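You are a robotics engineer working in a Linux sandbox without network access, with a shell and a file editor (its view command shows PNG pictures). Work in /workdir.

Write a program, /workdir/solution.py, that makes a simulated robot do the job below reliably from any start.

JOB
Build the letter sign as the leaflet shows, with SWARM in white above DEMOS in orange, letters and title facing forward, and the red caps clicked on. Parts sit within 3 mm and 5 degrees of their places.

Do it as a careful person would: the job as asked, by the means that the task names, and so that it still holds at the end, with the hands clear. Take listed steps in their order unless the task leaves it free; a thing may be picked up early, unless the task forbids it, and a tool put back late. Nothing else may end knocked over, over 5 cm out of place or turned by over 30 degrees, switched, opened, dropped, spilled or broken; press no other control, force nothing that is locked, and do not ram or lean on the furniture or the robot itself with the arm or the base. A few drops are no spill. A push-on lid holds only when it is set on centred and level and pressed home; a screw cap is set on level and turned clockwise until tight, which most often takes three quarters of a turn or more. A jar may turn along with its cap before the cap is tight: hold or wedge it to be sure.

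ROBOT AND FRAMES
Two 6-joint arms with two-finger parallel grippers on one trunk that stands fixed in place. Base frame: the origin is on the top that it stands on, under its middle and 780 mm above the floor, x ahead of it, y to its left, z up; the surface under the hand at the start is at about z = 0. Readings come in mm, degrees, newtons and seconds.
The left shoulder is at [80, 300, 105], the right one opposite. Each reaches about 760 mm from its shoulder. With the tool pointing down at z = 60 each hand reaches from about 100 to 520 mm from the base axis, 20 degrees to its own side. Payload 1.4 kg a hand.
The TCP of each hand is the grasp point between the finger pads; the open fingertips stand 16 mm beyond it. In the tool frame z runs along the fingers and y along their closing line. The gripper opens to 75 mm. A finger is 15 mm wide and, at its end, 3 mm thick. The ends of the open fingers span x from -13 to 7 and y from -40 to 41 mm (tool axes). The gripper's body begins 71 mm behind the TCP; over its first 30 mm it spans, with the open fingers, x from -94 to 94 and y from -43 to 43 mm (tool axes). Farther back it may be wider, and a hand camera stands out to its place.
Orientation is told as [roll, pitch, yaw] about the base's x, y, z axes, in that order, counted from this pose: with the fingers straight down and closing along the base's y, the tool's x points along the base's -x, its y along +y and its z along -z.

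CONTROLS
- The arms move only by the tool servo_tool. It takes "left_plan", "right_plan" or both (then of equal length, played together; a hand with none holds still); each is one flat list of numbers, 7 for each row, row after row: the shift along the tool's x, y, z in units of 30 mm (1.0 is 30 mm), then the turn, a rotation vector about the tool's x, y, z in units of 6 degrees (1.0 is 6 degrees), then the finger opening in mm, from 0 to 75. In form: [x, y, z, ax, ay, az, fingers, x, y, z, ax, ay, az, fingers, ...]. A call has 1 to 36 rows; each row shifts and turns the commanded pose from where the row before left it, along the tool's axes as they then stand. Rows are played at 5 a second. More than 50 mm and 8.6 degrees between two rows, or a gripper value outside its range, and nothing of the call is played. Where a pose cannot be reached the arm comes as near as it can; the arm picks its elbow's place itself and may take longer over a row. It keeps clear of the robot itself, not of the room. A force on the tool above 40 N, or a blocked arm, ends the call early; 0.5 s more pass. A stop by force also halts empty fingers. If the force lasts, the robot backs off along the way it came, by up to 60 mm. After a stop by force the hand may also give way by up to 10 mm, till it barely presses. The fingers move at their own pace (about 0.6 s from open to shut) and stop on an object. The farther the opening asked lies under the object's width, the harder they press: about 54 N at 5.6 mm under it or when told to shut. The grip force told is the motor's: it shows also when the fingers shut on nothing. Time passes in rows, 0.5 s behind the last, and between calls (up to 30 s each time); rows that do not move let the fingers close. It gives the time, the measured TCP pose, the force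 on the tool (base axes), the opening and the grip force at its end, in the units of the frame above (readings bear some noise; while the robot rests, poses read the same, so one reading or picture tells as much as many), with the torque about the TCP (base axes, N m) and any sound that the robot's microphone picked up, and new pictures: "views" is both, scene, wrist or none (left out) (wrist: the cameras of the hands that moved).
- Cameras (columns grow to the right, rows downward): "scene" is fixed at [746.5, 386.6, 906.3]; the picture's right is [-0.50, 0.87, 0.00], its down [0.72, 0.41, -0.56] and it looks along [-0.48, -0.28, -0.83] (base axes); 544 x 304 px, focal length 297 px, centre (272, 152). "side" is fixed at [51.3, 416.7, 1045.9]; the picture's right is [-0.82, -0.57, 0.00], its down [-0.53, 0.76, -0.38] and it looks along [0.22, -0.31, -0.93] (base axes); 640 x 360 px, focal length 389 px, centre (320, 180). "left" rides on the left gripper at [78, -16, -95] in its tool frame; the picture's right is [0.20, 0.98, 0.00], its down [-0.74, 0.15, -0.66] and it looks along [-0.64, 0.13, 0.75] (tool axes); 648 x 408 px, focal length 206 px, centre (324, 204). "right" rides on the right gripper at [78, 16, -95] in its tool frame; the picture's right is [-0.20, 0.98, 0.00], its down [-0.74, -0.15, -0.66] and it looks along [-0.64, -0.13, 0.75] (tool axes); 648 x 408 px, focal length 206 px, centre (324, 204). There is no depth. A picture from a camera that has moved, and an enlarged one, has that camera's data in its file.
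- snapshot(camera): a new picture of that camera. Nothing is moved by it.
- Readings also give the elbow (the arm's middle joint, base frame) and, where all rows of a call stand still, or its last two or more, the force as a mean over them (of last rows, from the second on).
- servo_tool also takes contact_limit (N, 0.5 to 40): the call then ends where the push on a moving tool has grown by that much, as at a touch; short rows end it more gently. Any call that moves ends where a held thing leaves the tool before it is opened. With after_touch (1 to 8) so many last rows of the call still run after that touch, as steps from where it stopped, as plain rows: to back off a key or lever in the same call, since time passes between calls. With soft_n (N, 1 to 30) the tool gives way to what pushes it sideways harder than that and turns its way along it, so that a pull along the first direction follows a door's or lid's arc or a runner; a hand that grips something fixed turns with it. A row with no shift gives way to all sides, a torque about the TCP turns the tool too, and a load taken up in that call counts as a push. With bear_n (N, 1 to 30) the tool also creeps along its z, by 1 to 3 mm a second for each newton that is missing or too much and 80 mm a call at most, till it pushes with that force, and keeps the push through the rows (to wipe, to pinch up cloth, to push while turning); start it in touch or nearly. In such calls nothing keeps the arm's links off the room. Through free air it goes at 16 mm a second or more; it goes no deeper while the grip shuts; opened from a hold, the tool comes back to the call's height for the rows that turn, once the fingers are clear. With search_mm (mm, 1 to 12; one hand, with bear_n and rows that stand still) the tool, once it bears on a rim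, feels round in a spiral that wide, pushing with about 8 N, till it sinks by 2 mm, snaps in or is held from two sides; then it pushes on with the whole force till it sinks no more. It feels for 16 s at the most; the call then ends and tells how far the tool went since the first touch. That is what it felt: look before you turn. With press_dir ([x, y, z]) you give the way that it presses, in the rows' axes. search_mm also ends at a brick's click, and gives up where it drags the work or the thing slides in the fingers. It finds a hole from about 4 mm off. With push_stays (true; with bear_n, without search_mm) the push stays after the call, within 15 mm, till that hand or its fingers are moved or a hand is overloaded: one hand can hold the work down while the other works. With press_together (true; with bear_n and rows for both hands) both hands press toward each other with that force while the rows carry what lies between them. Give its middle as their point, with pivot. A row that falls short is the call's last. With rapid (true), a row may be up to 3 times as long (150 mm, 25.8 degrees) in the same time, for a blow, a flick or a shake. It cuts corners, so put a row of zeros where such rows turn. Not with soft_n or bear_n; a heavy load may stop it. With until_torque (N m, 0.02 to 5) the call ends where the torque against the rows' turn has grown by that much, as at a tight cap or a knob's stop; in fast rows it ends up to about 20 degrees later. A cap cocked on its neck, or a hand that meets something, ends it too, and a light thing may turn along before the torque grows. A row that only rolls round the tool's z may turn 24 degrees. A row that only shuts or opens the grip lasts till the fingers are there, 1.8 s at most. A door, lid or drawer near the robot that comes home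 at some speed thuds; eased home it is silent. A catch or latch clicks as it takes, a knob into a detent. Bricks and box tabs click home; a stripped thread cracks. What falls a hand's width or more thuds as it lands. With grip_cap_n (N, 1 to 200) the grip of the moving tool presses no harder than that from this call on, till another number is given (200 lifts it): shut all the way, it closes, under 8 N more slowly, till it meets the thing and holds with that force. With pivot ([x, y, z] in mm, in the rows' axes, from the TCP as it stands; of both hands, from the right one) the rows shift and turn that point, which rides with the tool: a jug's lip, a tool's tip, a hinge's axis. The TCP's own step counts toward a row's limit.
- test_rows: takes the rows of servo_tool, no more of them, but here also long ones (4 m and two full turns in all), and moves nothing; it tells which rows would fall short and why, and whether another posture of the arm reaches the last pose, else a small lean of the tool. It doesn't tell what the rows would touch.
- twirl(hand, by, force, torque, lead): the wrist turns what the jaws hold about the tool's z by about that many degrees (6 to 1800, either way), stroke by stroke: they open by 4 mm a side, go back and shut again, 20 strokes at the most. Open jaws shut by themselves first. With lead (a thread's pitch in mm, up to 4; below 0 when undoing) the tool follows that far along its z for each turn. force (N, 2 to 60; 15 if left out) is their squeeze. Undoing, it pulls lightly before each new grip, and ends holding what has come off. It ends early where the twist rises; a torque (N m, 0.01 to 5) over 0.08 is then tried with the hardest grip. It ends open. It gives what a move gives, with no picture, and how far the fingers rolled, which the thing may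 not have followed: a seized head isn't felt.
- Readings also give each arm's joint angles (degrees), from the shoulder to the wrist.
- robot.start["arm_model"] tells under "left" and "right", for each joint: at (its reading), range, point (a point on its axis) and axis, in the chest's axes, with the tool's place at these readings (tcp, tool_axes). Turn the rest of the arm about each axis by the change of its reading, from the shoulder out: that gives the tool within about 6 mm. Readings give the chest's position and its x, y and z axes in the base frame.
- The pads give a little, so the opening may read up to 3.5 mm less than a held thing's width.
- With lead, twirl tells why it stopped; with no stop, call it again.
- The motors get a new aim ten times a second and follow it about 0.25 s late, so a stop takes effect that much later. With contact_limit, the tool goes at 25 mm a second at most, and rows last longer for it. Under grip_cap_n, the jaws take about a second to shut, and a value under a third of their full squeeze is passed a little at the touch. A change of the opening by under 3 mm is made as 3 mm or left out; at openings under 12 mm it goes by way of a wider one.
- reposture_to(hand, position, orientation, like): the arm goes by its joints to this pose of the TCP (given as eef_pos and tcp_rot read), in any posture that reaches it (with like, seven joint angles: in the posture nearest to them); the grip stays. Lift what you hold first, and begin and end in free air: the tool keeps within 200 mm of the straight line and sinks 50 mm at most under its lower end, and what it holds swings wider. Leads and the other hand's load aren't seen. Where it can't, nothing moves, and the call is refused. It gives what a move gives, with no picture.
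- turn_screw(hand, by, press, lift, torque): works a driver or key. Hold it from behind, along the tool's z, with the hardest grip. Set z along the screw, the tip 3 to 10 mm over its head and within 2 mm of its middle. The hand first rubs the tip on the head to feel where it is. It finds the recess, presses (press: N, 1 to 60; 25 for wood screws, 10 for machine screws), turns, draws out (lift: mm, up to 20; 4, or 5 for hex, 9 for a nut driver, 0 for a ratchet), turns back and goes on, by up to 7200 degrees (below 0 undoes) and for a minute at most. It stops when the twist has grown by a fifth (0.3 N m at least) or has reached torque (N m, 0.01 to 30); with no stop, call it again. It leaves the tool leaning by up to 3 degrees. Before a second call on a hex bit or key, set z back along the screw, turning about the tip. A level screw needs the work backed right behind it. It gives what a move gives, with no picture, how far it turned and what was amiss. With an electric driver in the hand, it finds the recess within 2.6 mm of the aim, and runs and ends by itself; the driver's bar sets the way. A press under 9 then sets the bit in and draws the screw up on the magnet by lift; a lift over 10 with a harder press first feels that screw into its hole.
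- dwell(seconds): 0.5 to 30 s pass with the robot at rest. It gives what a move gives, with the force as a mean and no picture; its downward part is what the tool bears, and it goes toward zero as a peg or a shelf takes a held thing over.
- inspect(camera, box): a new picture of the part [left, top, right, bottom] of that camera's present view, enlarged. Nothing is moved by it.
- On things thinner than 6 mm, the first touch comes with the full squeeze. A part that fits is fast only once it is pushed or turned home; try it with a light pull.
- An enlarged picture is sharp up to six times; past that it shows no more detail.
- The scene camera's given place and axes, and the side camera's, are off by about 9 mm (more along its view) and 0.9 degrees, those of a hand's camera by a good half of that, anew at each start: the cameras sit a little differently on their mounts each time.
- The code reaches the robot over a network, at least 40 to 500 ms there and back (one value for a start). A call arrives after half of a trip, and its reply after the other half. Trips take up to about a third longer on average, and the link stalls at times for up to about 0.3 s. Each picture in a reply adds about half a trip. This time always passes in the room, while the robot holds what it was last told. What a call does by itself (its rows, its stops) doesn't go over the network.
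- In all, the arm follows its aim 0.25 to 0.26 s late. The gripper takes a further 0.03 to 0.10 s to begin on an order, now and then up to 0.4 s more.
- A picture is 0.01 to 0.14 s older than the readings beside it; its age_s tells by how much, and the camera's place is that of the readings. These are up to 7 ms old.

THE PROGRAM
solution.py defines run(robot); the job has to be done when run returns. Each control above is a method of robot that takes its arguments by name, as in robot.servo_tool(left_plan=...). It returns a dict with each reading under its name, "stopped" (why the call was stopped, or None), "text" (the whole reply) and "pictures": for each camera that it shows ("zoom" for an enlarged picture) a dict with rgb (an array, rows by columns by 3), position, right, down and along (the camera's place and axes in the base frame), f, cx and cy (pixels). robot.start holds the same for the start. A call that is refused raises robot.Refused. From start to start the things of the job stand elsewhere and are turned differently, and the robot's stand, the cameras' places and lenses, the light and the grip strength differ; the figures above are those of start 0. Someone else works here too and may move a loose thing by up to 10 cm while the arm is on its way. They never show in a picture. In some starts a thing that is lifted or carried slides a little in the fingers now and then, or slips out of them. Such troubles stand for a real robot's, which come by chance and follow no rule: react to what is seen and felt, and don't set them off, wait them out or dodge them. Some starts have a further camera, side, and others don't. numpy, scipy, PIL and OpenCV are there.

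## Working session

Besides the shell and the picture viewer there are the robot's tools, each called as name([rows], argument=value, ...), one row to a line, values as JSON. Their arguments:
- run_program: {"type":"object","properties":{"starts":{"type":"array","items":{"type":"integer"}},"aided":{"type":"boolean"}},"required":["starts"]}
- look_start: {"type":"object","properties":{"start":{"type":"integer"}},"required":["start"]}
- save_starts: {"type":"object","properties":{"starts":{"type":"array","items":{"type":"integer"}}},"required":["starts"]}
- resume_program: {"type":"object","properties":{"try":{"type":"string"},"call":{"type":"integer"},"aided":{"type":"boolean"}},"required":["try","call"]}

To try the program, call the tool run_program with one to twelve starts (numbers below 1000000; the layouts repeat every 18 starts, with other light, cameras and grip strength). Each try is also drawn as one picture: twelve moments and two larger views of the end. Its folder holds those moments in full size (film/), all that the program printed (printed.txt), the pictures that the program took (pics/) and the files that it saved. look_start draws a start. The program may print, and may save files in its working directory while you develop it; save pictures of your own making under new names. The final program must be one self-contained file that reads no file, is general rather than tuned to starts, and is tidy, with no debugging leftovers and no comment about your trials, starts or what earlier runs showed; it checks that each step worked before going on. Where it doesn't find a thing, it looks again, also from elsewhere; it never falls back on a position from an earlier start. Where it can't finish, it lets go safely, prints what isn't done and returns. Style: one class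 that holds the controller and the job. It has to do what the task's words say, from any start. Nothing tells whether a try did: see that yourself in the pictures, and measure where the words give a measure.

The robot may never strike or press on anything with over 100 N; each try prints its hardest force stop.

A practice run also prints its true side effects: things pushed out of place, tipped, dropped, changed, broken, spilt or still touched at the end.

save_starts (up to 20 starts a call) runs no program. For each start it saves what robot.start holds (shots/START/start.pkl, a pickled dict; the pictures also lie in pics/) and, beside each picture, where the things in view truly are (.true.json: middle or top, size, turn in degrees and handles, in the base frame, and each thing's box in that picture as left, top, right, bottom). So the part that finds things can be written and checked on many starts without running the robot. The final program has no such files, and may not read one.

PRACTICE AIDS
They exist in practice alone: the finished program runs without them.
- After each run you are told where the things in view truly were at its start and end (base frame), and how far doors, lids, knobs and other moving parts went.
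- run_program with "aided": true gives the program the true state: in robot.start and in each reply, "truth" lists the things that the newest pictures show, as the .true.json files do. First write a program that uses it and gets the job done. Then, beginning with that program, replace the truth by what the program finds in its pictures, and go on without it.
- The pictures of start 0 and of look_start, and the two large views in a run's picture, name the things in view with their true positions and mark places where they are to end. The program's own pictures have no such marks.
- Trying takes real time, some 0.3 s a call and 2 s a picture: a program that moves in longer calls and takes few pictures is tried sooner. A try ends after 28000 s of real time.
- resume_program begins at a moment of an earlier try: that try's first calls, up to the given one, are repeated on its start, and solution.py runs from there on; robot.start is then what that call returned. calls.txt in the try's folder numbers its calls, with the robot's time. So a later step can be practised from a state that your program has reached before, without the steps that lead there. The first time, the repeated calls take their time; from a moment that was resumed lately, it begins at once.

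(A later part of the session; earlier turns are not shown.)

```bash
cd /workdir; cat src/p7_motion.py src/p8_plan.py
```

```text
    # ------------------------------------------------------------ room to move in

    def tools_at(self, arm, joints):
        """Where the tool truly is at these readings."""
        pose = self.pose(arm.links[0].parent)
        for i, (link, before, axis) in enumerate(zip(arm.links, (np.eye(4), *LINKS), JOINT_AXES)):
            pose = pose @ before @ turn(axis, joints[..., i]) @ link.error
        return pose @ (arm.flange.step @ arm.flange.error @ arm.tool.error)

    def joints_for(self, arm, tools, rounds=4):
        """The readings at which the tool truly has these poses; NaN where they are out of reach."""
        joints = backward(arm.side, tools)
        for _ in range(rounds):
            joints = backward(arm.side, forward(arm.side, joints) @ inverse(self.tools_at(arm, joints)) @ tools)
        return joints

    def part_boxes(self, without=()):
        return [(pose @ place, half) for shape, pose in self.bodies([self.board, *without]) for place, half in shape.boxes]

    def obstacles(self, arm, without=(), ground=True):
        """The boxes that a hand keeps clear of. The other arm counts as parked."""
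        behind = self.site @ shift(0, BOARD.shape.size[1] / 2 + 10) @ turn(0, 60)
        boxes = [(behind @ shift(0, 250, -100), (900, 250, 100)), (shift(0, 0, 500), (68, 48, 500))]
        for sign, each in zip((1, -1), self.arms):
            foot = shift(*self.pose(each.links[0].parent)[:2, 3])
            boxes += [(self.site @ shift(sign * (self.half_width + 100)), (100, 900, 900)), (foot, (40, 105, 4)), (foot, (44, 44, 140))]
        other = self.arms[arm is self.arms[0]]
        frames = joint_frames(other.side, parked(other.side))
        boxes += [(frames[-1] @ shift(0, 0, -110), (95, 62, 127)), (frames[2] @ shift(122, 0, 30), (160, 45, 65))]
        if ground:
            boxes += [(shift(z=-100), (2000, 2000, 100)), (self.site @ shift(z=3), BOARD.shape.size / 2)]
        return boxes + self.part_boxes([arm.holds, *without, *self.ignored])

    def cloud(self, arm):
        """Points on a hand and on what it holds, in the tool's frame."""
        if not arm.holds:
            return skin_at(arm.opening)
        points = arm.holds.kind.shape.points
        return np.vstack([skin_at(arm.width), carry(arm.holds.step @ arm.holds.error, points[::len(points) // 160 + 1])])

    def way_out(self, arm, tool, away, least=0):
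        """How far the hand has to go from this pose, in this direction, to be in the clear."""
        distances = np.arange(least, least + 100, 4.0)
        tools = np.array([shift(*away * distance) @ tool for distance in distances])
        room = clearances(carry(tools, self.cloud(arm)), self.obstacles(arm)).min(1).clip(None, 13)
        joints = self.joints_for(arm, tools)
        guard = body_gap(joints)
        free = (joint_room(joints) > 1.5) & (guard >= min(guard[0], 3)) & (room >= min(room[0] - 1.5, 4))
        reached = np.logical_and.accumulate(free)
        return distances[np.argmax(np.where(reached, room, -np.inf))]

    # ------------------------------------------------------------ moving

    def servo(self, arm, rows, **options):
        self.note(self.robot.servo_tool(**{arm.side + "_plan": np.ravel(rows).tolist()}, **options))
        self.snapped |= any(sound in str(self.reply.get("heard")) for sound in ("snap", "click"))
        stopped = self.reply["stopped"]
        if stopped or options:
            self.rejoin(arm, arm.joints)
        if arm.holds and self.reply[arm.side + "_opening"] < arm.width - 6:
            part, arm.holds = arm.holds, None
            self.lose(part)
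            raise RuntimeError(f"the {part.kind.name} slipped out of the fingers")
        if stopped and not options:
            raise RuntimeError(stopped)

    def play(self, arm, way):
        """Commands these postures, one a row."""
        rows, way = [], np.clip(way, LOWEST + 0.3, HIGHEST - 0.3)
        for pose in shift(*arm.lead) @ forward(arm.side, way):
            for step in between(arm.aim, pose, int(row_share(arm.aim, pose, 48, 8.3)) + 1):
                twist, arm.aim = to_twist(inverse(arm.aim) @ step), step
                rows.append([*twist[:3] / 30, *twist[3:] / DEGREE / 6, arm.opening])
        arm.command = way[-1]
        for first in range(0, len(rows), 36):
            self.servo(arm, rows[first:first + 36])

    def rejoin(self, arm, joints):
        """Goes to a posture by its absolute pose, after which the command is known exactly."""
        tool = forward(arm.side, joints)
        self.note(self.robot.reposture_to(
            hand=arm.side, position=tool[:3, 3].tolist(), like=list(self.reply[arm.side + "_joint angles"]),
            orientation=Rotation.from_matrix((tool @ DOWN)[:3, :3]).as_euler("xyz", degrees=True).tolist()))
        arm.command, arm.aim, arm.lead = joints, tool, np.zeros(3)

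    def force(self, arm):
        return np.linalg.norm(self.reply[arm.side + "_force"])

    def yielding(self, arm, newtons, point=(0, 0, 0)):
        """How far the joints give way to an upward force at a point of the tool."""
        force = self.pose(arm.tool)[2, :3] * newtons
        return tool_jacobian(arm.side, arm.joints).T @ np.r_[force, np.cross(point, force)] / STIFFNESS

    def sag(self, arm):
        """How much the command has to be ahead for the weight of a held part."""
        if not arm.holds:
            return np.zeros(6)
        return self.yielding(arm, arm.holds.kind.weight, carry(arm.holds.step @ arm.holds.error, arm.holds.kind.shape.middle))

    def follow(self, arm, way, directions):
        """Goes along these postures, with each joint's command ahead by its dead band.
        What the arm still lacks at the end, in free air, goes into the next commands."""
        self.play(arm, way + self.sag(arm) + arm.bias + directions * dead_band(way[-1]))
        surplus = (way[-1] - arm.joints) * (abs(np.atleast_2d(directions)[-1]) > 0.9)
        lack = (forward(arm.side, way[-1]) - forward(arm.side, arm.joints))[:3, 3]
        if self.force(arm) < 4.5 and abs(surplus).max() < 2.5:
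            arm.bias = (arm.bias + 0.07 * surplus.clip(-0.6, 0.6)).clip(-0.4, 0.4)
            arm.lead = (arm.lead + 0.15 * lack + 0.4 * (lack - lack.clip(-1.8, 1.8)) * [1, 1, lack[2] > 0]).clip(-10, 10)

    def glide(self, arm, tool, step=7):
        """Goes straight to a pose."""
        start = self.pose(arm.tool)
        way = self.joints_for(arm, between(start, tool, int(row_share(start, tool, step, step / 4)) + 1))
        if not joint_room(way).min() > 0:
            raise RuntimeError("the pose is out of reach")
        move = way[-1] - arm.joints
        self.follow(arm, way[[*range(len(way)), -1]], np.sign(move) * ramp(abs(move), 0.02, 0.12))

    def arch(self, arm, goal):
        """A way to a posture that keeps clear of everything, and high where it can."""
        ends, cloud, boxes = np.array([arm.joints, goal]), self.cloud(arm), self.obstacles(arm)
        share = np.linspace(0, 1, 50)[:, None]
        blend = np.hstack([(1 - share) ** 3, 3 * share * (1 - share) ** 2, 3 * share ** 2 * (1 - share), share ** 3])
        lifts = sorted(itertools.product((0, 10, 22, 40), repeat=2), key=sum)
        best = Record(lack=np.inf)
        for i in range(300):
            if i < len(lifts):
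                bends = ends - np.outer(lifts[i], [0, 1, 0, 0, 0, 0])
            else:
                bends = best.bends + CHANCE.normal(size=(2, 6)) * CHANCE.choice([0, 0, 0.4, 1.5], (2, 6)) * [10, 8, 12, 12, 10, 40]
            bends = bends.clip(LOWEST + 2, HIGHEST - 2)
            way = blend @ np.array([ends[0], *bends, ends[1]])
            clouds = carry(self.tools_at(arm, way), cloud)
            gone = np.r_[0, np.cumsum(np.linalg.norm(np.diff(clouds, axis=0), axis=2).max(1))]
            gaps, height, lack = clearances(clouds, boxes).min(1), clouds[..., 2].min(1), 0
            for room, wanted, weight in ((gaps, 24, 1), (body_gap(way), 12, 1), (height, 70, 0.1), (height - self.floor, 24, 0.5)):
                asked = np.minimum(room[0] + 0.2 * gone, room[-1] + 0.2 * (gone[-1] - gone)).clip(None, wanted + 2) - 2
                lack += weight * np.linalg.norm((asked - room).clip(0), 6)
            if lack < best.lack:
                best = Record(lack=lack, bends=bends, way=way, clear=gaps.min() > min(gaps[0], gaps[-1], 10) - 3 - self.leeway)
            if best.clear and best.lack <= i / 12:
                break
        if not best.clear:
            raise LookupError("no clear way was found")
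        return best.way

    def travel(self, arm, goal):
        """Goes to a posture through free air. The other arm is parked first."""
        self.note(self.reply)
        if arm is not self.busy:
            self.travel(self.busy, parked(self.busy.side))
        if arm is not self.busy or np.linalg.norm(arm.lead) > 3:
            self.busy = arm
            self.rejoin(arm, arm.joints + self.sag(arm))
        way = self.arch(arm, goal)
        tools = forward(arm.side, way)
        speed = (30, 7) if arm.holds else (42, 7.8)
        rows = np.r_[0, np.cumsum([row_share(*pair, *speed) + 1e-6 for pair in zip(tools, tools[1:])])]
        steps = np.cumsum([0.3, 0.7, *[1] * max(0, int(rows[-1]) - 1), 0.7, 0.3, 0])
        way = np.array([np.interp(steps / steps[-1] * rows[-1], rows, angles) for angles in way.T]).T
        directions = np.tanh(np.diff(way[:-1], axis=0, prepend=[arm.joints]) / 0.05)
        self.follow(arm, way, directions[[*range(len(directions)), -1]])
        arm.links_at = read_joints(self.reply, arm.side) - PLAY * directions[-1]
        self.note(self.reply)
        shortfall = row_share(forward(arm.side, arm.joints), tools[-1], 8, 2.5)
        if shortfall > 1:
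            self.rejoin(arm, arm.joints)
        if shortfall > 2:
            raise LookupError("the arm fell short of its goal")

    def relax(self, arm):
        """Commands the posture that the arm has, so that it presses on nothing."""
        self.play(arm, [arm.joints + self.sag(arm) + arm.bias])

    def set_fingers(self, arm, opening):
        """Opens or shuts the fingers with the arm slack, and tells their opening."""
        self.relax(arm)
        arm.opening = min(opening, WIDE_OPEN)
        self.play(arm, [arm.command] * 2)
        return self.reply[arm.side + "_opening"]

    def withdraw(self, arm, least=0):
        """Lifts what the hand holds, or draws the empty fingers back."""
        tool = self.pose(arm.tool)
        away = UP if arm.holds else -tool[:3, 2]
        distance = self.way_out(arm, tool, away, least)
        if distance:
            self.glide(arm, shift(*away * distance) @ tool, 10)

    # ------------------------------------------------------------ choosing grasps

    def goal(self, seat):
        """A seat's pose in the room. A rail on the risers follows their pins."""
        pose = (self.pose(seat.on.part) if seat.on.part else self.goal(seat.on)) @ seat.pose
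        if seat.pins and all(pin.part for pin in seat.pins):
            left, right = (carry(inverse(pose) @ self.pose(pin.part), [0, 0, 95]) for pin in seat.pins)
            pose = pose @ shift(*(left + right)[:2] / 2) @ turn(2, (right - left)[1] / (2 * PIN_X) / DEGREE)
        return pose

    def grasp_costs(self, arm, part, poses, grasps, seat=None):
        """The cost of each grasp on a part at each of these poses; infinite where the hand can't be there."""
        tools = poses[:, None] @ grasps.poses
        lean = 180 - tilt_of(tools)
        steepest = 62 if seat is None else 19 if seat.kind is CAP else 32
        costs = np.where(lean < steepest, grasps.costs + 3 * (lean / steepest) ** 2, np.inf)
        at = np.nonzero(lean < steepest)
        joints = self.joints_for(arm, np.array([tools[at], shift(z=seat.depth + 14 if seat else 20) @ tools[at], tools[at] @ shift(z=-30)]), 1)
        room = np.minimum(joint_room(joints), body_gap(joints) * 0.7 + 0.5).min(0)
        costs[at] += np.where(room > 2.5 - self.leeway / 3, 3 * ramp(room, 12, 2.5) ** 2, np.inf)
        boxes, left = self.obstacles(arm, [part]), np.argwhere(np.isfinite(costs))
        for first in range(0, len(left), 2000):
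            at = tuple(left[first:first + 2000].T)
            openings = grasps.widths[at[1]] + 2 * (RELEASE_GAP if seat else FINGER_GAP)
            gaps = clearances(carry(tools[at], skin_at(openings)), boxes)
            costs[at] += np.where(gaps.min(1) > 1 - self.leeway, ((9 - gaps).clip(0) ** 2).sum(1) / 16, np.inf)
            costs[at] += 12 * ramp(clearances(carry(tools[at], wake_at(openings)), boxes).min(1), 8, 0) ** 2
        for culprit, tool in self.mishaps:
            if culprit is arm:
                costs += 4 * (np.linalg.norm(tools[..., :3, 3] - tool[:3, 3], axis=-1) < 40) * ramp(
                    (tools[..., :3, :3] * tool[:3, :3]).sum((-1, -2)), 2.6, 3)
        return costs

    def free_spots(self, part):
        """Open, level places to put a part down: some that both arms reach, and some for each arm alone."""
        spots = self.tiles(30, 15) @ np.eye(2, 3)
        spots[:, 2] = self.ground(spots)
        rim = spots[:, None] + circle(min(2 * part.kind.shape.radius, 110) + 12) @ np.eye(2, 3)
        spots = spots[np.ptp(self.ground(rim), axis=1) == 0]
        discs = spots[:, None] + np.vstack([circle(size)[::2] for size in (30, 70, 120, 170)]) @ np.eye(2, 3) + 10 * UP
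        gaps = clearances(discs.reshape(-1, 1, 3), self.obstacles(self.busy, [part], False)).min(1).reshape(len(spots), -1)
        merit = gaps.clip(0).mean(1) - 100 * (gaps[:, :24].min(1) < 5)
        reach = np.array([np.linalg.norm((spots - SHOULDER[side])[:, :2], axis=1) for side in SIDES])
        chosen = []
        for strain in [(reach.max(0) - 380).clip(0)] * 4 + list((abs(reach - 330) - 50).clip(0)):
            chosen.append(spots[np.argmax(merit - strain / 8)])
            merit -= 100 * (np.linalg.norm(spots - chosen[-1], axis=1) < 50)
        return chosen

    def stages(self, part):
        """Poses in which a part can be put down on the way, and slightly tilted ones from which it drops into these."""
        kind, upright = part.kind, tilt_of(self.pose(part)) < 30
        rests = [kind.rests[0]]
        if not upright:
            rests.append(max(kind.rests, key=lambda rest: rest[2, :3] @ self.pose(part)[2, :3]))
        if rests[-1][2, 2] < -0.5:
            rests.append(kind.rests[1])
        level = np.array([shift(*spot) @ yaw @ rest for spot in self.free_spots(part) for rest in rests
                          for yaw in turn(2, np.arange(0, 360, 15 if upright else 30))])
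        points = kind.shape.points[::len(kind.shape.points) // 100 + 1]
        level = level[clearances(carry(level, points), self.obstacles(self.busy, [part], False)).min(1) > 10]
        poses = level @ turn(0, [0] if upright else [0, -12, 12])[:, None]
        lowest = carry(poses, kind.shape.points)[..., 2].min(-1)
        poses[..., 2, 3] += lowest[0] - lowest
        return poses

    def places(self, part, detours):
        """Where a part may be let go, with the cost still to come from there, and each arm's least cost of each grasp.
        A part whose turn has not come may only be put down."""
        kind, places = part.kind, []
        seat = next(seat for seat in self.seats if seat.kind is kind and not seat.part)
        for (height, tilt, cost), alike in itertools.product(seat.releases, kind.alike):
            local = shift(z=height) @ turn(0, tilt) @ alike
            places.append(Record(seat=seat, local=local, pose=self.goal(seat) @ local, cost=cost))
        poses, ahead = np.array([place.pose for place in places]), np.array([[place.cost] for place in places])
        onward = np.array([(self.grasp_costs(arm, part, poses, kind.grasps, seat) + ahead).min(0) for arm in self.arms])
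        roundabout = np.full_like(onward, np.inf)
        if seat is not self.seat:
            places, onward = [], onward.clip(None, 20)
        poses = self.stages(part) if detours else np.zeros(0)
        if poses.size:
            costs = np.array([self.grasp_costs(arm, part, poses.reshape(-1, 4, 4), kind.grasps) for arm in self.arms])
            costs = costs.reshape(2, *poses.shape[:2], -1)
            for _ in range(3):
                ahead = DETOUR + (costs[:, 0] + onward[:, None]).min((0, 2)) + (np.arange(len(poses)) > 0)[:, None]
                roundabout = (costs + ahead[..., None]).min((1, 2))
                onward = np.minimum(onward, roundabout)
            places += [Record(seat=None, pose=poses[at], rest=poses[0, at[1]], cost=min(cost, 100))
                       for at, cost in np.ndenumerate(ahead)]
        return places, onward if seat is self.seat else roundabout

    def choose_grasp(self, parts):
        """The one of these parts, the arm and the grasp that lead to the part's seat at the least cost."""
        offers = []
        for detours in (False, True):
            for part in parts:
                kind, onward = part.kind, self.places(part, detours)[1]
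                for arm, ahead in zip(self.arms, onward):
                    costs = self.grasp_costs(arm, part, self.pose(part) @ kind.alike, kind.grasps) + ahead
                    alike, grasp = np.unravel_index(costs.argmin(), costs.shape)
                    offers.append(Record(cost=costs.min(), part=part, arm=arm, width=kind.grasps.widths[grasp],
                                         alike=kind.alike[alike], pose=kind.alike[alike] @ kind.grasps.poses[grasp]))
            best = min(offers, key=lambda offer: offer.cost)
            if best.cost < DETOUR + 3:
                break
        return best

    def hindrances(self, parts, cost):
        """The loose parts that make it much harder to bring one of these parts to its seat."""
        spots = np.array([self.goal(self.seat), *map(self.pose, parts)])[:, :3, 3]
        near = [part for part in self.loose() if part not in parts
                and np.linalg.norm(spots - self.pose(part)[:3, 3], axis=1).min() < 140 + part.kind.shape.radius]
        self.ignored, found = near, []
        least = self.choose_grasp(parts).cost
        for part in near if least < cost - DETOUR else ():
            self.ignored = [other for other in near if other is not part]
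            if self.choose_grasp(parts).cost > least + 2.5:
                found.append(part)
        self.ignored = []
        return found

    def next_grasp(self):
        """The grasp on a part for the present seat, or on one that has to make way for it."""
        parts = self.loose(self.seat.kind)
        grasp = self.choose_grasp(parts)
        if grasp.cost > 9 and (hindrances := self.hindrances(parts, grasp.cost)):
            clearing = self.choose_grasp(hindrances)
            grasp = clearing if np.isfinite(clearing.cost) else grasp
        if np.isinf(grasp.cost):
            for part in parts:
                self.mistrust(part)
            raise RuntimeError(f"no grasp on the {self.seat.kind.name} leads to its seat")
        return grasp

    def has_slid(self, part):
        """Whether a held part has slid too far for its camera, which sees it edge-on, to place it by."""
        corners = part.kind.shape.corners
        return part.kind not in (RAIL, RISER) and np.linalg.norm(carry(part.error, corners) - corners, axis=1).max() > 6

    def last_places(self, arm):
        """Where the held part came from, and places to let go with the fingers straight down, however it lies in them."""
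        tools = np.array([shift(*spot) @ yaw @ DOWN for spot in self.free_spots(arm.holds) for yaw in turn(2, np.arange(0, 360, 30))])
        tools[:, 2, 3] += self.cloud(arm)[:, 2].max() + 3
        return [Record(seat=None, pose=pose, rest=pose, cost=150 if pose is arm.holds.origin else 200)
                for pose in [arm.holds.origin, *tools @ arm.holds.step @ arm.holds.error]]

    def choose_place(self, arm):
        """Where the hand best lets go of what it holds."""
        grasp = Record(poses=inverse(arm.holds.step @ arm.holds.error)[None], widths=np.array([arm.width]), costs=np.zeros(1))
        offers = [(np.inf, None)]
        for detours in (False, True):
            places = self.places(arm.holds, detours)[0] + (self.last_places(arm) if detours else [])
            for group in ([place for place in places if place.seat], [place for place in places if not place.seat]):
                if group and not (group[0].seat and self.has_slid(arm.holds)):
                    costs = self.grasp_costs(arm, arm.holds, np.array([place.pose for place in group]), grasp, group[0].seat)
                    offers += [(cost + place.cost, place) for cost, place in zip(costs[:, 0], group)]
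            cost, place = min(offers, key=lambda offer: offer[0])
            if cost < DETOUR + 3:
                break
        if place is None:
            raise RuntimeError(f"there is no place to put the {arm.holds.kind.name}")
        return place
```

```bash
cd /workdir; cat src/p9_job.py
```

```text
    # ------------------------------------------------------------ the job

    def watch(self, arm, points, restless, wide=False):
        """Looks at these points, and tells how well each part in view is borne out. wide: look all round first."""
        supports = self.study(self.look(arm), [part for part in self.parts if part is not arm.holds], restless) if wide else {}
        for part, support in self.study(self.look(arm, points), self.parts, restless).items():
            supports[part] = max(support, supports.get(part, 0))
        return supports

    def miss(self, arm, tool, away, points):
        """How far these points of the tool lie beside their line to the given pose."""
        errors = carry(self.pose(arm.tool), points) - carry(tool, points)
        return np.linalg.norm(errors - np.outer(errors @ away, away), axis=1).max()

    def grip_doubt(self, part, mm, degrees):
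        """The doubt about a held part that may have moved by this much along the pads."""
        onto = adjoint(inverse(part.step @ part.error))
        return onto @ doubts([mm, 0.3, mm], [0.6, degrees, 0.4]) @ onto.T

    def pick(self, grasp):
        arm, part = grasp.arm, grasp.part
        arm.opening = min(grasp.width + 2 * FINGER_GAP, WIDE_OPEN)
        tool = self.pose(part) @ grasp.pose
        self.mishaps.append((arm, tool))
        hover = self.way_out(arm, tool, -tool[:3, 2], 12)
        self.travel(arm, self.joints_for(arm, tool @ shift(z=-hover)))
        self.doubt[part.slot, part.slot] += self.sliding_doubt(part, 0.7)
        near = min(hover, 48)
        for i, back in enumerate((near - 5, near - 8, near - 9, 0)):
            pose = self.pose(part)
            points = carry(pose, part.kind.shape.corners.clip(-40, 100) if part.kind is not RAIL else RAIL.shape.corners)
            if self.watch(arm, points, [(part, np.eye(4), self.sliding_doubt(part, 4))], i == 0).get(part, 0) < 0.35:
                self.mishaps.pop()
                self.mistrust(part)
                raise RuntimeError(f"the {part.kind.name} is not where it was")
            tool = self.pose(part) @ grasp.pose
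            if back == 0 or (self.miss(arm, tool, tool[:3, 2], [[0, 0, 16]]) < 1.8 and (i or hover < 56)):
                break
            self.glide(arm, tool @ shift(z=-back))
        for tolerance in (2.2, 2.2, 4):
            self.glide(arm, tool)
            if np.linalg.norm((self.pose(arm.tool) - tool)[:3, 3]) < tolerance:
                break
        else:
            self.mistrust(part)
            raise RuntimeError(f"the fingers met something beside the {part.kind.name}")
        if not -4.5 < self.set_fingers(arm, 0) - grasp.width < 3:
            self.set_fingers(arm, grasp.width + 2 * FINGER_GAP)
            self.mistrust(part)
            raise RuntimeError(f"the {part.kind.name} was not gripped")
        self.mishaps.pop()
        offset = to_twist(inverse(self.pose(arm.tool)) @ tool) * [1, 0, 1, 0, 1, 0]
        pose = self.pose(arm.tool) @ from_twist(offset) @ inverse(grasp.pose) @ grasp.alike
        self.settle(part, arm.tool, pose, 0)
        self.doubt[part.slot, part.slot] = self.grip_doubt(part, 0.8, 1.2)
        arm.holds, arm.width, part.strikes, part.origin = part, grasp.width, 0, pose
        self.withdraw(arm, 8)

    def watch_load(self, arm, points, others=(), wide=False):
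        """Like watch; the held part may have slid down between the fingers, or been pushed round in them."""
        part = arm.holds
        down = -self.pose(part)[2, :3]
        for slides, mm, degrees in (((3, 6.5, 10, 14), 1.2, 2.5), ((0, 10), 5, 12)):
            slack = self.grip_doubt(part, mm, degrees)
            supports = self.watch(arm, points, [(part, shift(*down * slide), slack) for slide in slides] + list(others), wide)
            if supports.get(part, 0) > (0.5 if part.kind.colour == "red" else 0.38):
                break
        return supports

    def tool_for(self, arm, place):
        pose = self.goal(place.seat) @ place.local if place.seat else place.pose
        return pose @ inverse(arm.holds.step @ arm.holds.error)

    def let_go(self, arm, parent, pose, doubt, gap):
        part = arm.holds
        self.relax(arm)
        arm.holds = None
        self.settle(part, parent, pose, doubt)
        self.set_fingers(arm, arm.width + 2 * gap)
        self.withdraw(arm, 15)

    def put_down(self, arm, place):
        """Puts the held part down on the way to its seat."""
        part, tool = arm.holds, self.tool_for(arm, place)
        self.mishaps.append((arm, tool))
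        self.travel(arm, self.joints_for(arm, shift(z=self.way_out(arm, tool, UP, 12)) @ tool))
        self.watch_load(arm, carry(self.pose(part), part.kind.shape.corners), wide=True)
        for height in (4, -2, -6, -10):
            self.glide(arm, shift(z=height) @ self.tool_for(arm, place))
            error = (self.pose(part) - place.pose)[:3, 3]
            if error[2] > height + 7 or (height < 0 and error[2] < 3 and not self.has_slid(part)):
                break
        if error[2] > 8 and len(self.mishaps) < 4:
            raise RuntimeError(f"something is under the {part.kind.name}")
        self.mishaps.pop()
        pose, part.sure = shift(*error[:2]) @ place.rest, abs(error[2]) < 4 and place.cost < 200 and not self.has_slid(part)
        self.let_go(arm, None, pose, self.resting_doubt(part.kind, pose, 2), FINGER_GAP)

    def line_up(self, arm, place):
        """Brings the held part over its seat, just above the rim."""
        part, seat, base = arm.holds, place.seat, self.seats[0].part
        rim = seat.depth - place.local[2, 3]
        self.doubt[base.slot, base.slot] += doubts([0.6, 0.6, 0.15], [0.02, 0.02, 0.15])
        for i, gap in enumerate((8, 4.5, 3, 5, 3, None)):
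            corners = part.kind.shape.corners
            points = np.vstack([carry(self.pose(part), corners), carry(self.goal(seat) @ shift(z=seat.depth), corners[::2] * 1.3)])
            supports = self.watch_load(arm, points, [(base, np.eye(4), self.sliding_doubt(base, 3))] * (i == 0), i == 0)
            if supports.get(part, 0) < 0.33:
                raise RuntimeError(f"the {part.kind.name} is not seen well in the hand")
            if self.has_slid(part):
                raise RuntimeError(f"the {part.kind.name} has slid in the fingers")
            if i == 0 and max(supports.get(other.part, 0) for other in self.seats) < 0.35:
                base.sure = False
                raise RuntimeError("the sign is not where it was")
            tool, up = self.tool_for(arm, place), self.goal(seat)[:3, 2]
            feet = carry(part.step @ part.error, corners[::2])
            if gap is None or (i > 1 and self.miss(arm, tool, up, feet) < 0.9):
                return tool, up, rim
            self.glide(arm, shift(*up * (rim + gap)) @ tool)

    def height_over(self, arm, tool, up):
        """How far the held part's highest corner is above where it would be with the tool at this pose."""
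        feet = carry(arm.holds.step @ arm.holds.error, arm.holds.kind.shape.corners[::2])
        return ((carry(self.pose(arm.tool), feet) - carry(tool, feet)) @ up).max()

    def feel_in(self, arm, tool, up):
        """Bears on the seat's rim and feels round till the held part sinks in. Gives the tool's pose over the place found."""
        self.relax(arm)
        self.servo(arm, [0] * 6 + [arm.opening], bear_n=10, search_mm=4, press_dir=(-up @ tool[:3, :3]).tolist())
        aside = (self.pose(arm.tool) - tool)[:3, 3]
        return shift(*aside - up * (aside @ up)) @ tool

    def press_home(self, arm, tool, up):
        """Presses a cap on, harder each time, till it snaps. The command allows for how the joints give way."""
        joints = self.joints_for(arm, tool)
        for newtons in (7, 16, 24, 31, 38):
            if self.snapped or abs(self.height_over(arm, tool, up)) > 4.5 or self.force(arm) > 30:
                break
            self.play(arm, np.linspace(arm.command, joints + self.yielding(arm, -newtons), 5)[1:])
        self.play(arm, np.linspace(arm.command, joints, 5)[1:])
        if self.snapped or abs(self.height_over(arm, tool, up)) > 4.5:
            return self.snapped
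        self.glide(arm, shift(*up * 7) @ self.pose(arm.tool))
        return self.height_over(arm, tool, up) < 2

    def enter(self, arm, tool, up, rim, feel):
        """Lowers the held part into its seat, and tells whether it went home. feel: feel for the seat if it sticks."""
        self.snapped = False
        for height in ([rim - 9] if rim > 14 else []) + [-1.5]:
            limit = max(height, 0) + min(3.5, rim / 2)
            self.glide(arm, shift(*up * height) @ tool, 4)
            if self.height_over(arm, tool, up) > limit and self.force(arm) < 5:
                self.glide(arm, shift(*up * (height - 3.5)) @ tool, 4)
            if self.height_over(arm, tool, up) > limit and feel and arm.holds.kind is not RAIL:
                tool = self.feel_in(arm, tool, up)
            if self.height_over(arm, tool, up) > limit and not self.snapped:
                return False
        return arm.holds.kind is not CAP or self.press_home(arm, tool, up)

    def insert(self, arm, place):
        """Puts the held part into its seat, lets go and checks it."""
        part, seat, tool = arm.holds, place.seat, self.tool_for(arm, place)
        self.mishaps.append((arm, tool))
        up = self.goal(seat)[:3, 2]
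        self.travel(arm, self.joints_for(arm, shift(*up * self.way_out(arm, tool, up, seat.depth - place.local[2, 3] + 12)) @ tool))
        for feel in (False, part.kind is CAP, True):
            tool, up, rim = self.line_up(arm, place)
            if self.enter(arm, tool, up, rim, feel):
                break
            self.glide(arm, shift(*up * (rim + 14)) @ tool)
            self.doubt[part.slot, part.slot] += self.grip_doubt(part, 1, 1.5)
        else:
            raise RuntimeError(f"the {seat.name} does not go in")
        self.mishaps.pop()
        self.let_go(arm, seat.on.part, self.goal(seat), doubts([0.5, 0.5, 0.2], [0.3, 15 / part.kind.shape.radius, 30 / part.kind.shape.radius]), RELEASE_GAP)
        seat.part = part
        self.verify(seat, arm)

    def verify(self, seat, arm):
        """Looks at a part in its seat, if need be from other sides too."""
        points, views = carry(self.pose(seat.part), seat.kind.shape.corners), []
        others = self.tour(self.arms, points.mean(0)[None], None, 3, 0.3)
        for arm in itertools.chain([arm], (view.arm for view in others)):
            self.study(self.look(arm), self.parts)
            views.append(self.look(arm, points))
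            if self.study(views[-1], self.parts).get(seat.part, 0) > 0.48:
                return
        if not self.sits_right(seat, views):
            raise RuntimeError(f"the {seat.name} does not sit right")

    def sits_right(self, seat, views, twins=()):
        """Whether these views show a part in its seat, rather than beside it, on its rim or as one of these twins.
        If they don't, the part counts as loose again."""
        part, kind, pose = seat.part, seat.kind, self.pose(seat.part)
        guesses = [(pose, 0.5)] + [(pose @ twin, 0.5) for twin in twins] + [(shift(z=seat.depth * i / 2) @ pose, 3) for i in range(3)]
        finds = [judge(views, kind, guess, doubts(mm, mm * 100 / kind.shape.radius), self.bodies([part, self.board]))
                 for guess, mm in guesses]
        found = max(finds, key=lambda find: find.merit + (find is finds[0]) * (8 + abs(find.merit) / 4))
        seen = found.score > 0.33 or found.merit > 0
        if seen and np.linalg.norm(carry(found.pose, kind.shape.corners) - carry(pose, kind.shape.corners), axis=1).max() < 3:
            return True
        seat.part = None
        self.settle(part, None, found.pose, doubts(1, 100 / kind.shape.radius))
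        if not seen:
            self.lose(part)
        return False

    def fell_in(self, seat):
        """Whether a part that was lost over its seat lies in it or on it. A cap there is still loose."""
        part, lost = self.add_part(seat.kind, self.goal(seat), fresh=False), list(self.lost)
        self.settle(part, seat.on.part, self.goal(seat), doubts(0.5, 30 / seat.kind.shape.radius))
        seat.part = part
        if self.sits_right(seat, self.close_ups([part])[0], seat.kind.twins[1:2]) and seat.kind is CAP:
            seat.part = None
            self.settle(part, None, self.pose(part), doubts(1, 3))
        self.lost = lost
        return part in self.parts

    def review(self):
        """Checks that the letters and the title of the finished sign are still in their seats, facing forward."""
        seats = [seat for seat in self.seats if seat.part and seat.kind.face == 1]
        for seat, album in zip(seats, self.close_ups([seat.part for seat in seats])):
            if album and not self.sits_right(seat, album, seat.kind.twins[1:3 - len(seat.kind.alike)]):
                print(f"The {seat.name} has to be put in again.")

    def loaded(self):
        return next((arm for arm in self.arms if arm.holds), None)

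    def advance(self):
        """Takes the next step toward filling the present seat."""
        self.note(self.reply)
        unsure, loaded = [part for part in self.loose() if not part.sure], self.loaded()
        if not self.seats[0].part.sure:
            self.find_sign()
        elif loaded:
            place = self.choose_place(loaded)
            (self.insert if place.seat else self.put_down)(loaded, place)
        elif unsure:
            self.confirm(unsure)
        elif self.lost:
            kind, near = self.lost.pop()
            over_seat = kind is self.seat.kind and near is not None and np.hypot(*(near - self.goal(self.seat)[:3, 3])[:2]) < 25
            if kind in self.missing(kind.colour) and not (over_seat and self.fell_in(self.seat)):
                self.search(kind, near)
        elif not self.loose(self.seat.kind):
            self.search(self.seat.kind)
        else:
            self.pick(self.next_grasp())

    def attempt(self, step):
        """Takes a step, and tells whether it worked. After one that did not, the hand first draws back."""
        try:
            if self.troubled:
                self.troubled, self.floor = False, 0
                self.withdraw(self.busy)
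            step()
        except Exception as error:
            print(f"Trying again: {error}")
            self.troubled = True
        return not self.troubled

    def fill(self, seat):
        """Works at a seat till it is filled. With each trouble, the hand may come a little closer to things."""
        self.seat, self.mishaps, troubles = seat, [], 0
        for _ in range(50):
            self.leeway = min(troubles * 0.7, 3)
            troubles += not self.attempt(self.advance)
            if seat.part or troubles > 12:
                break
        return bool(seat.part)

    def rest(self):
        """Puts down what the hand still holds, and parks the arm."""
        self.seat = None
        if loaded := self.loaded():
            self.put_down(loaded, self.choose_place(loaded))
        self.travel(self.busy, parked(self.busy.side))

    def build(self):
        surveyed = any(self.attempt(self.survey) for _ in range(3))
        for _ in range(3 * surveyed):
            if not all(self.fill(seat) for seat in self.seats if not seat.part):
                break
            if self.attempt(self.review) and all(seat.part for seat in self.seats):
                break
        any(self.attempt(self.rest) for _ in range(4))
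        undone = [seat.name for seat in self.seats if not seat.part]
        print("Not done: " + ", ".join(undone) if undone else "The sign is built.")


def run(robot):
    SignBuilder(robot).build()
```

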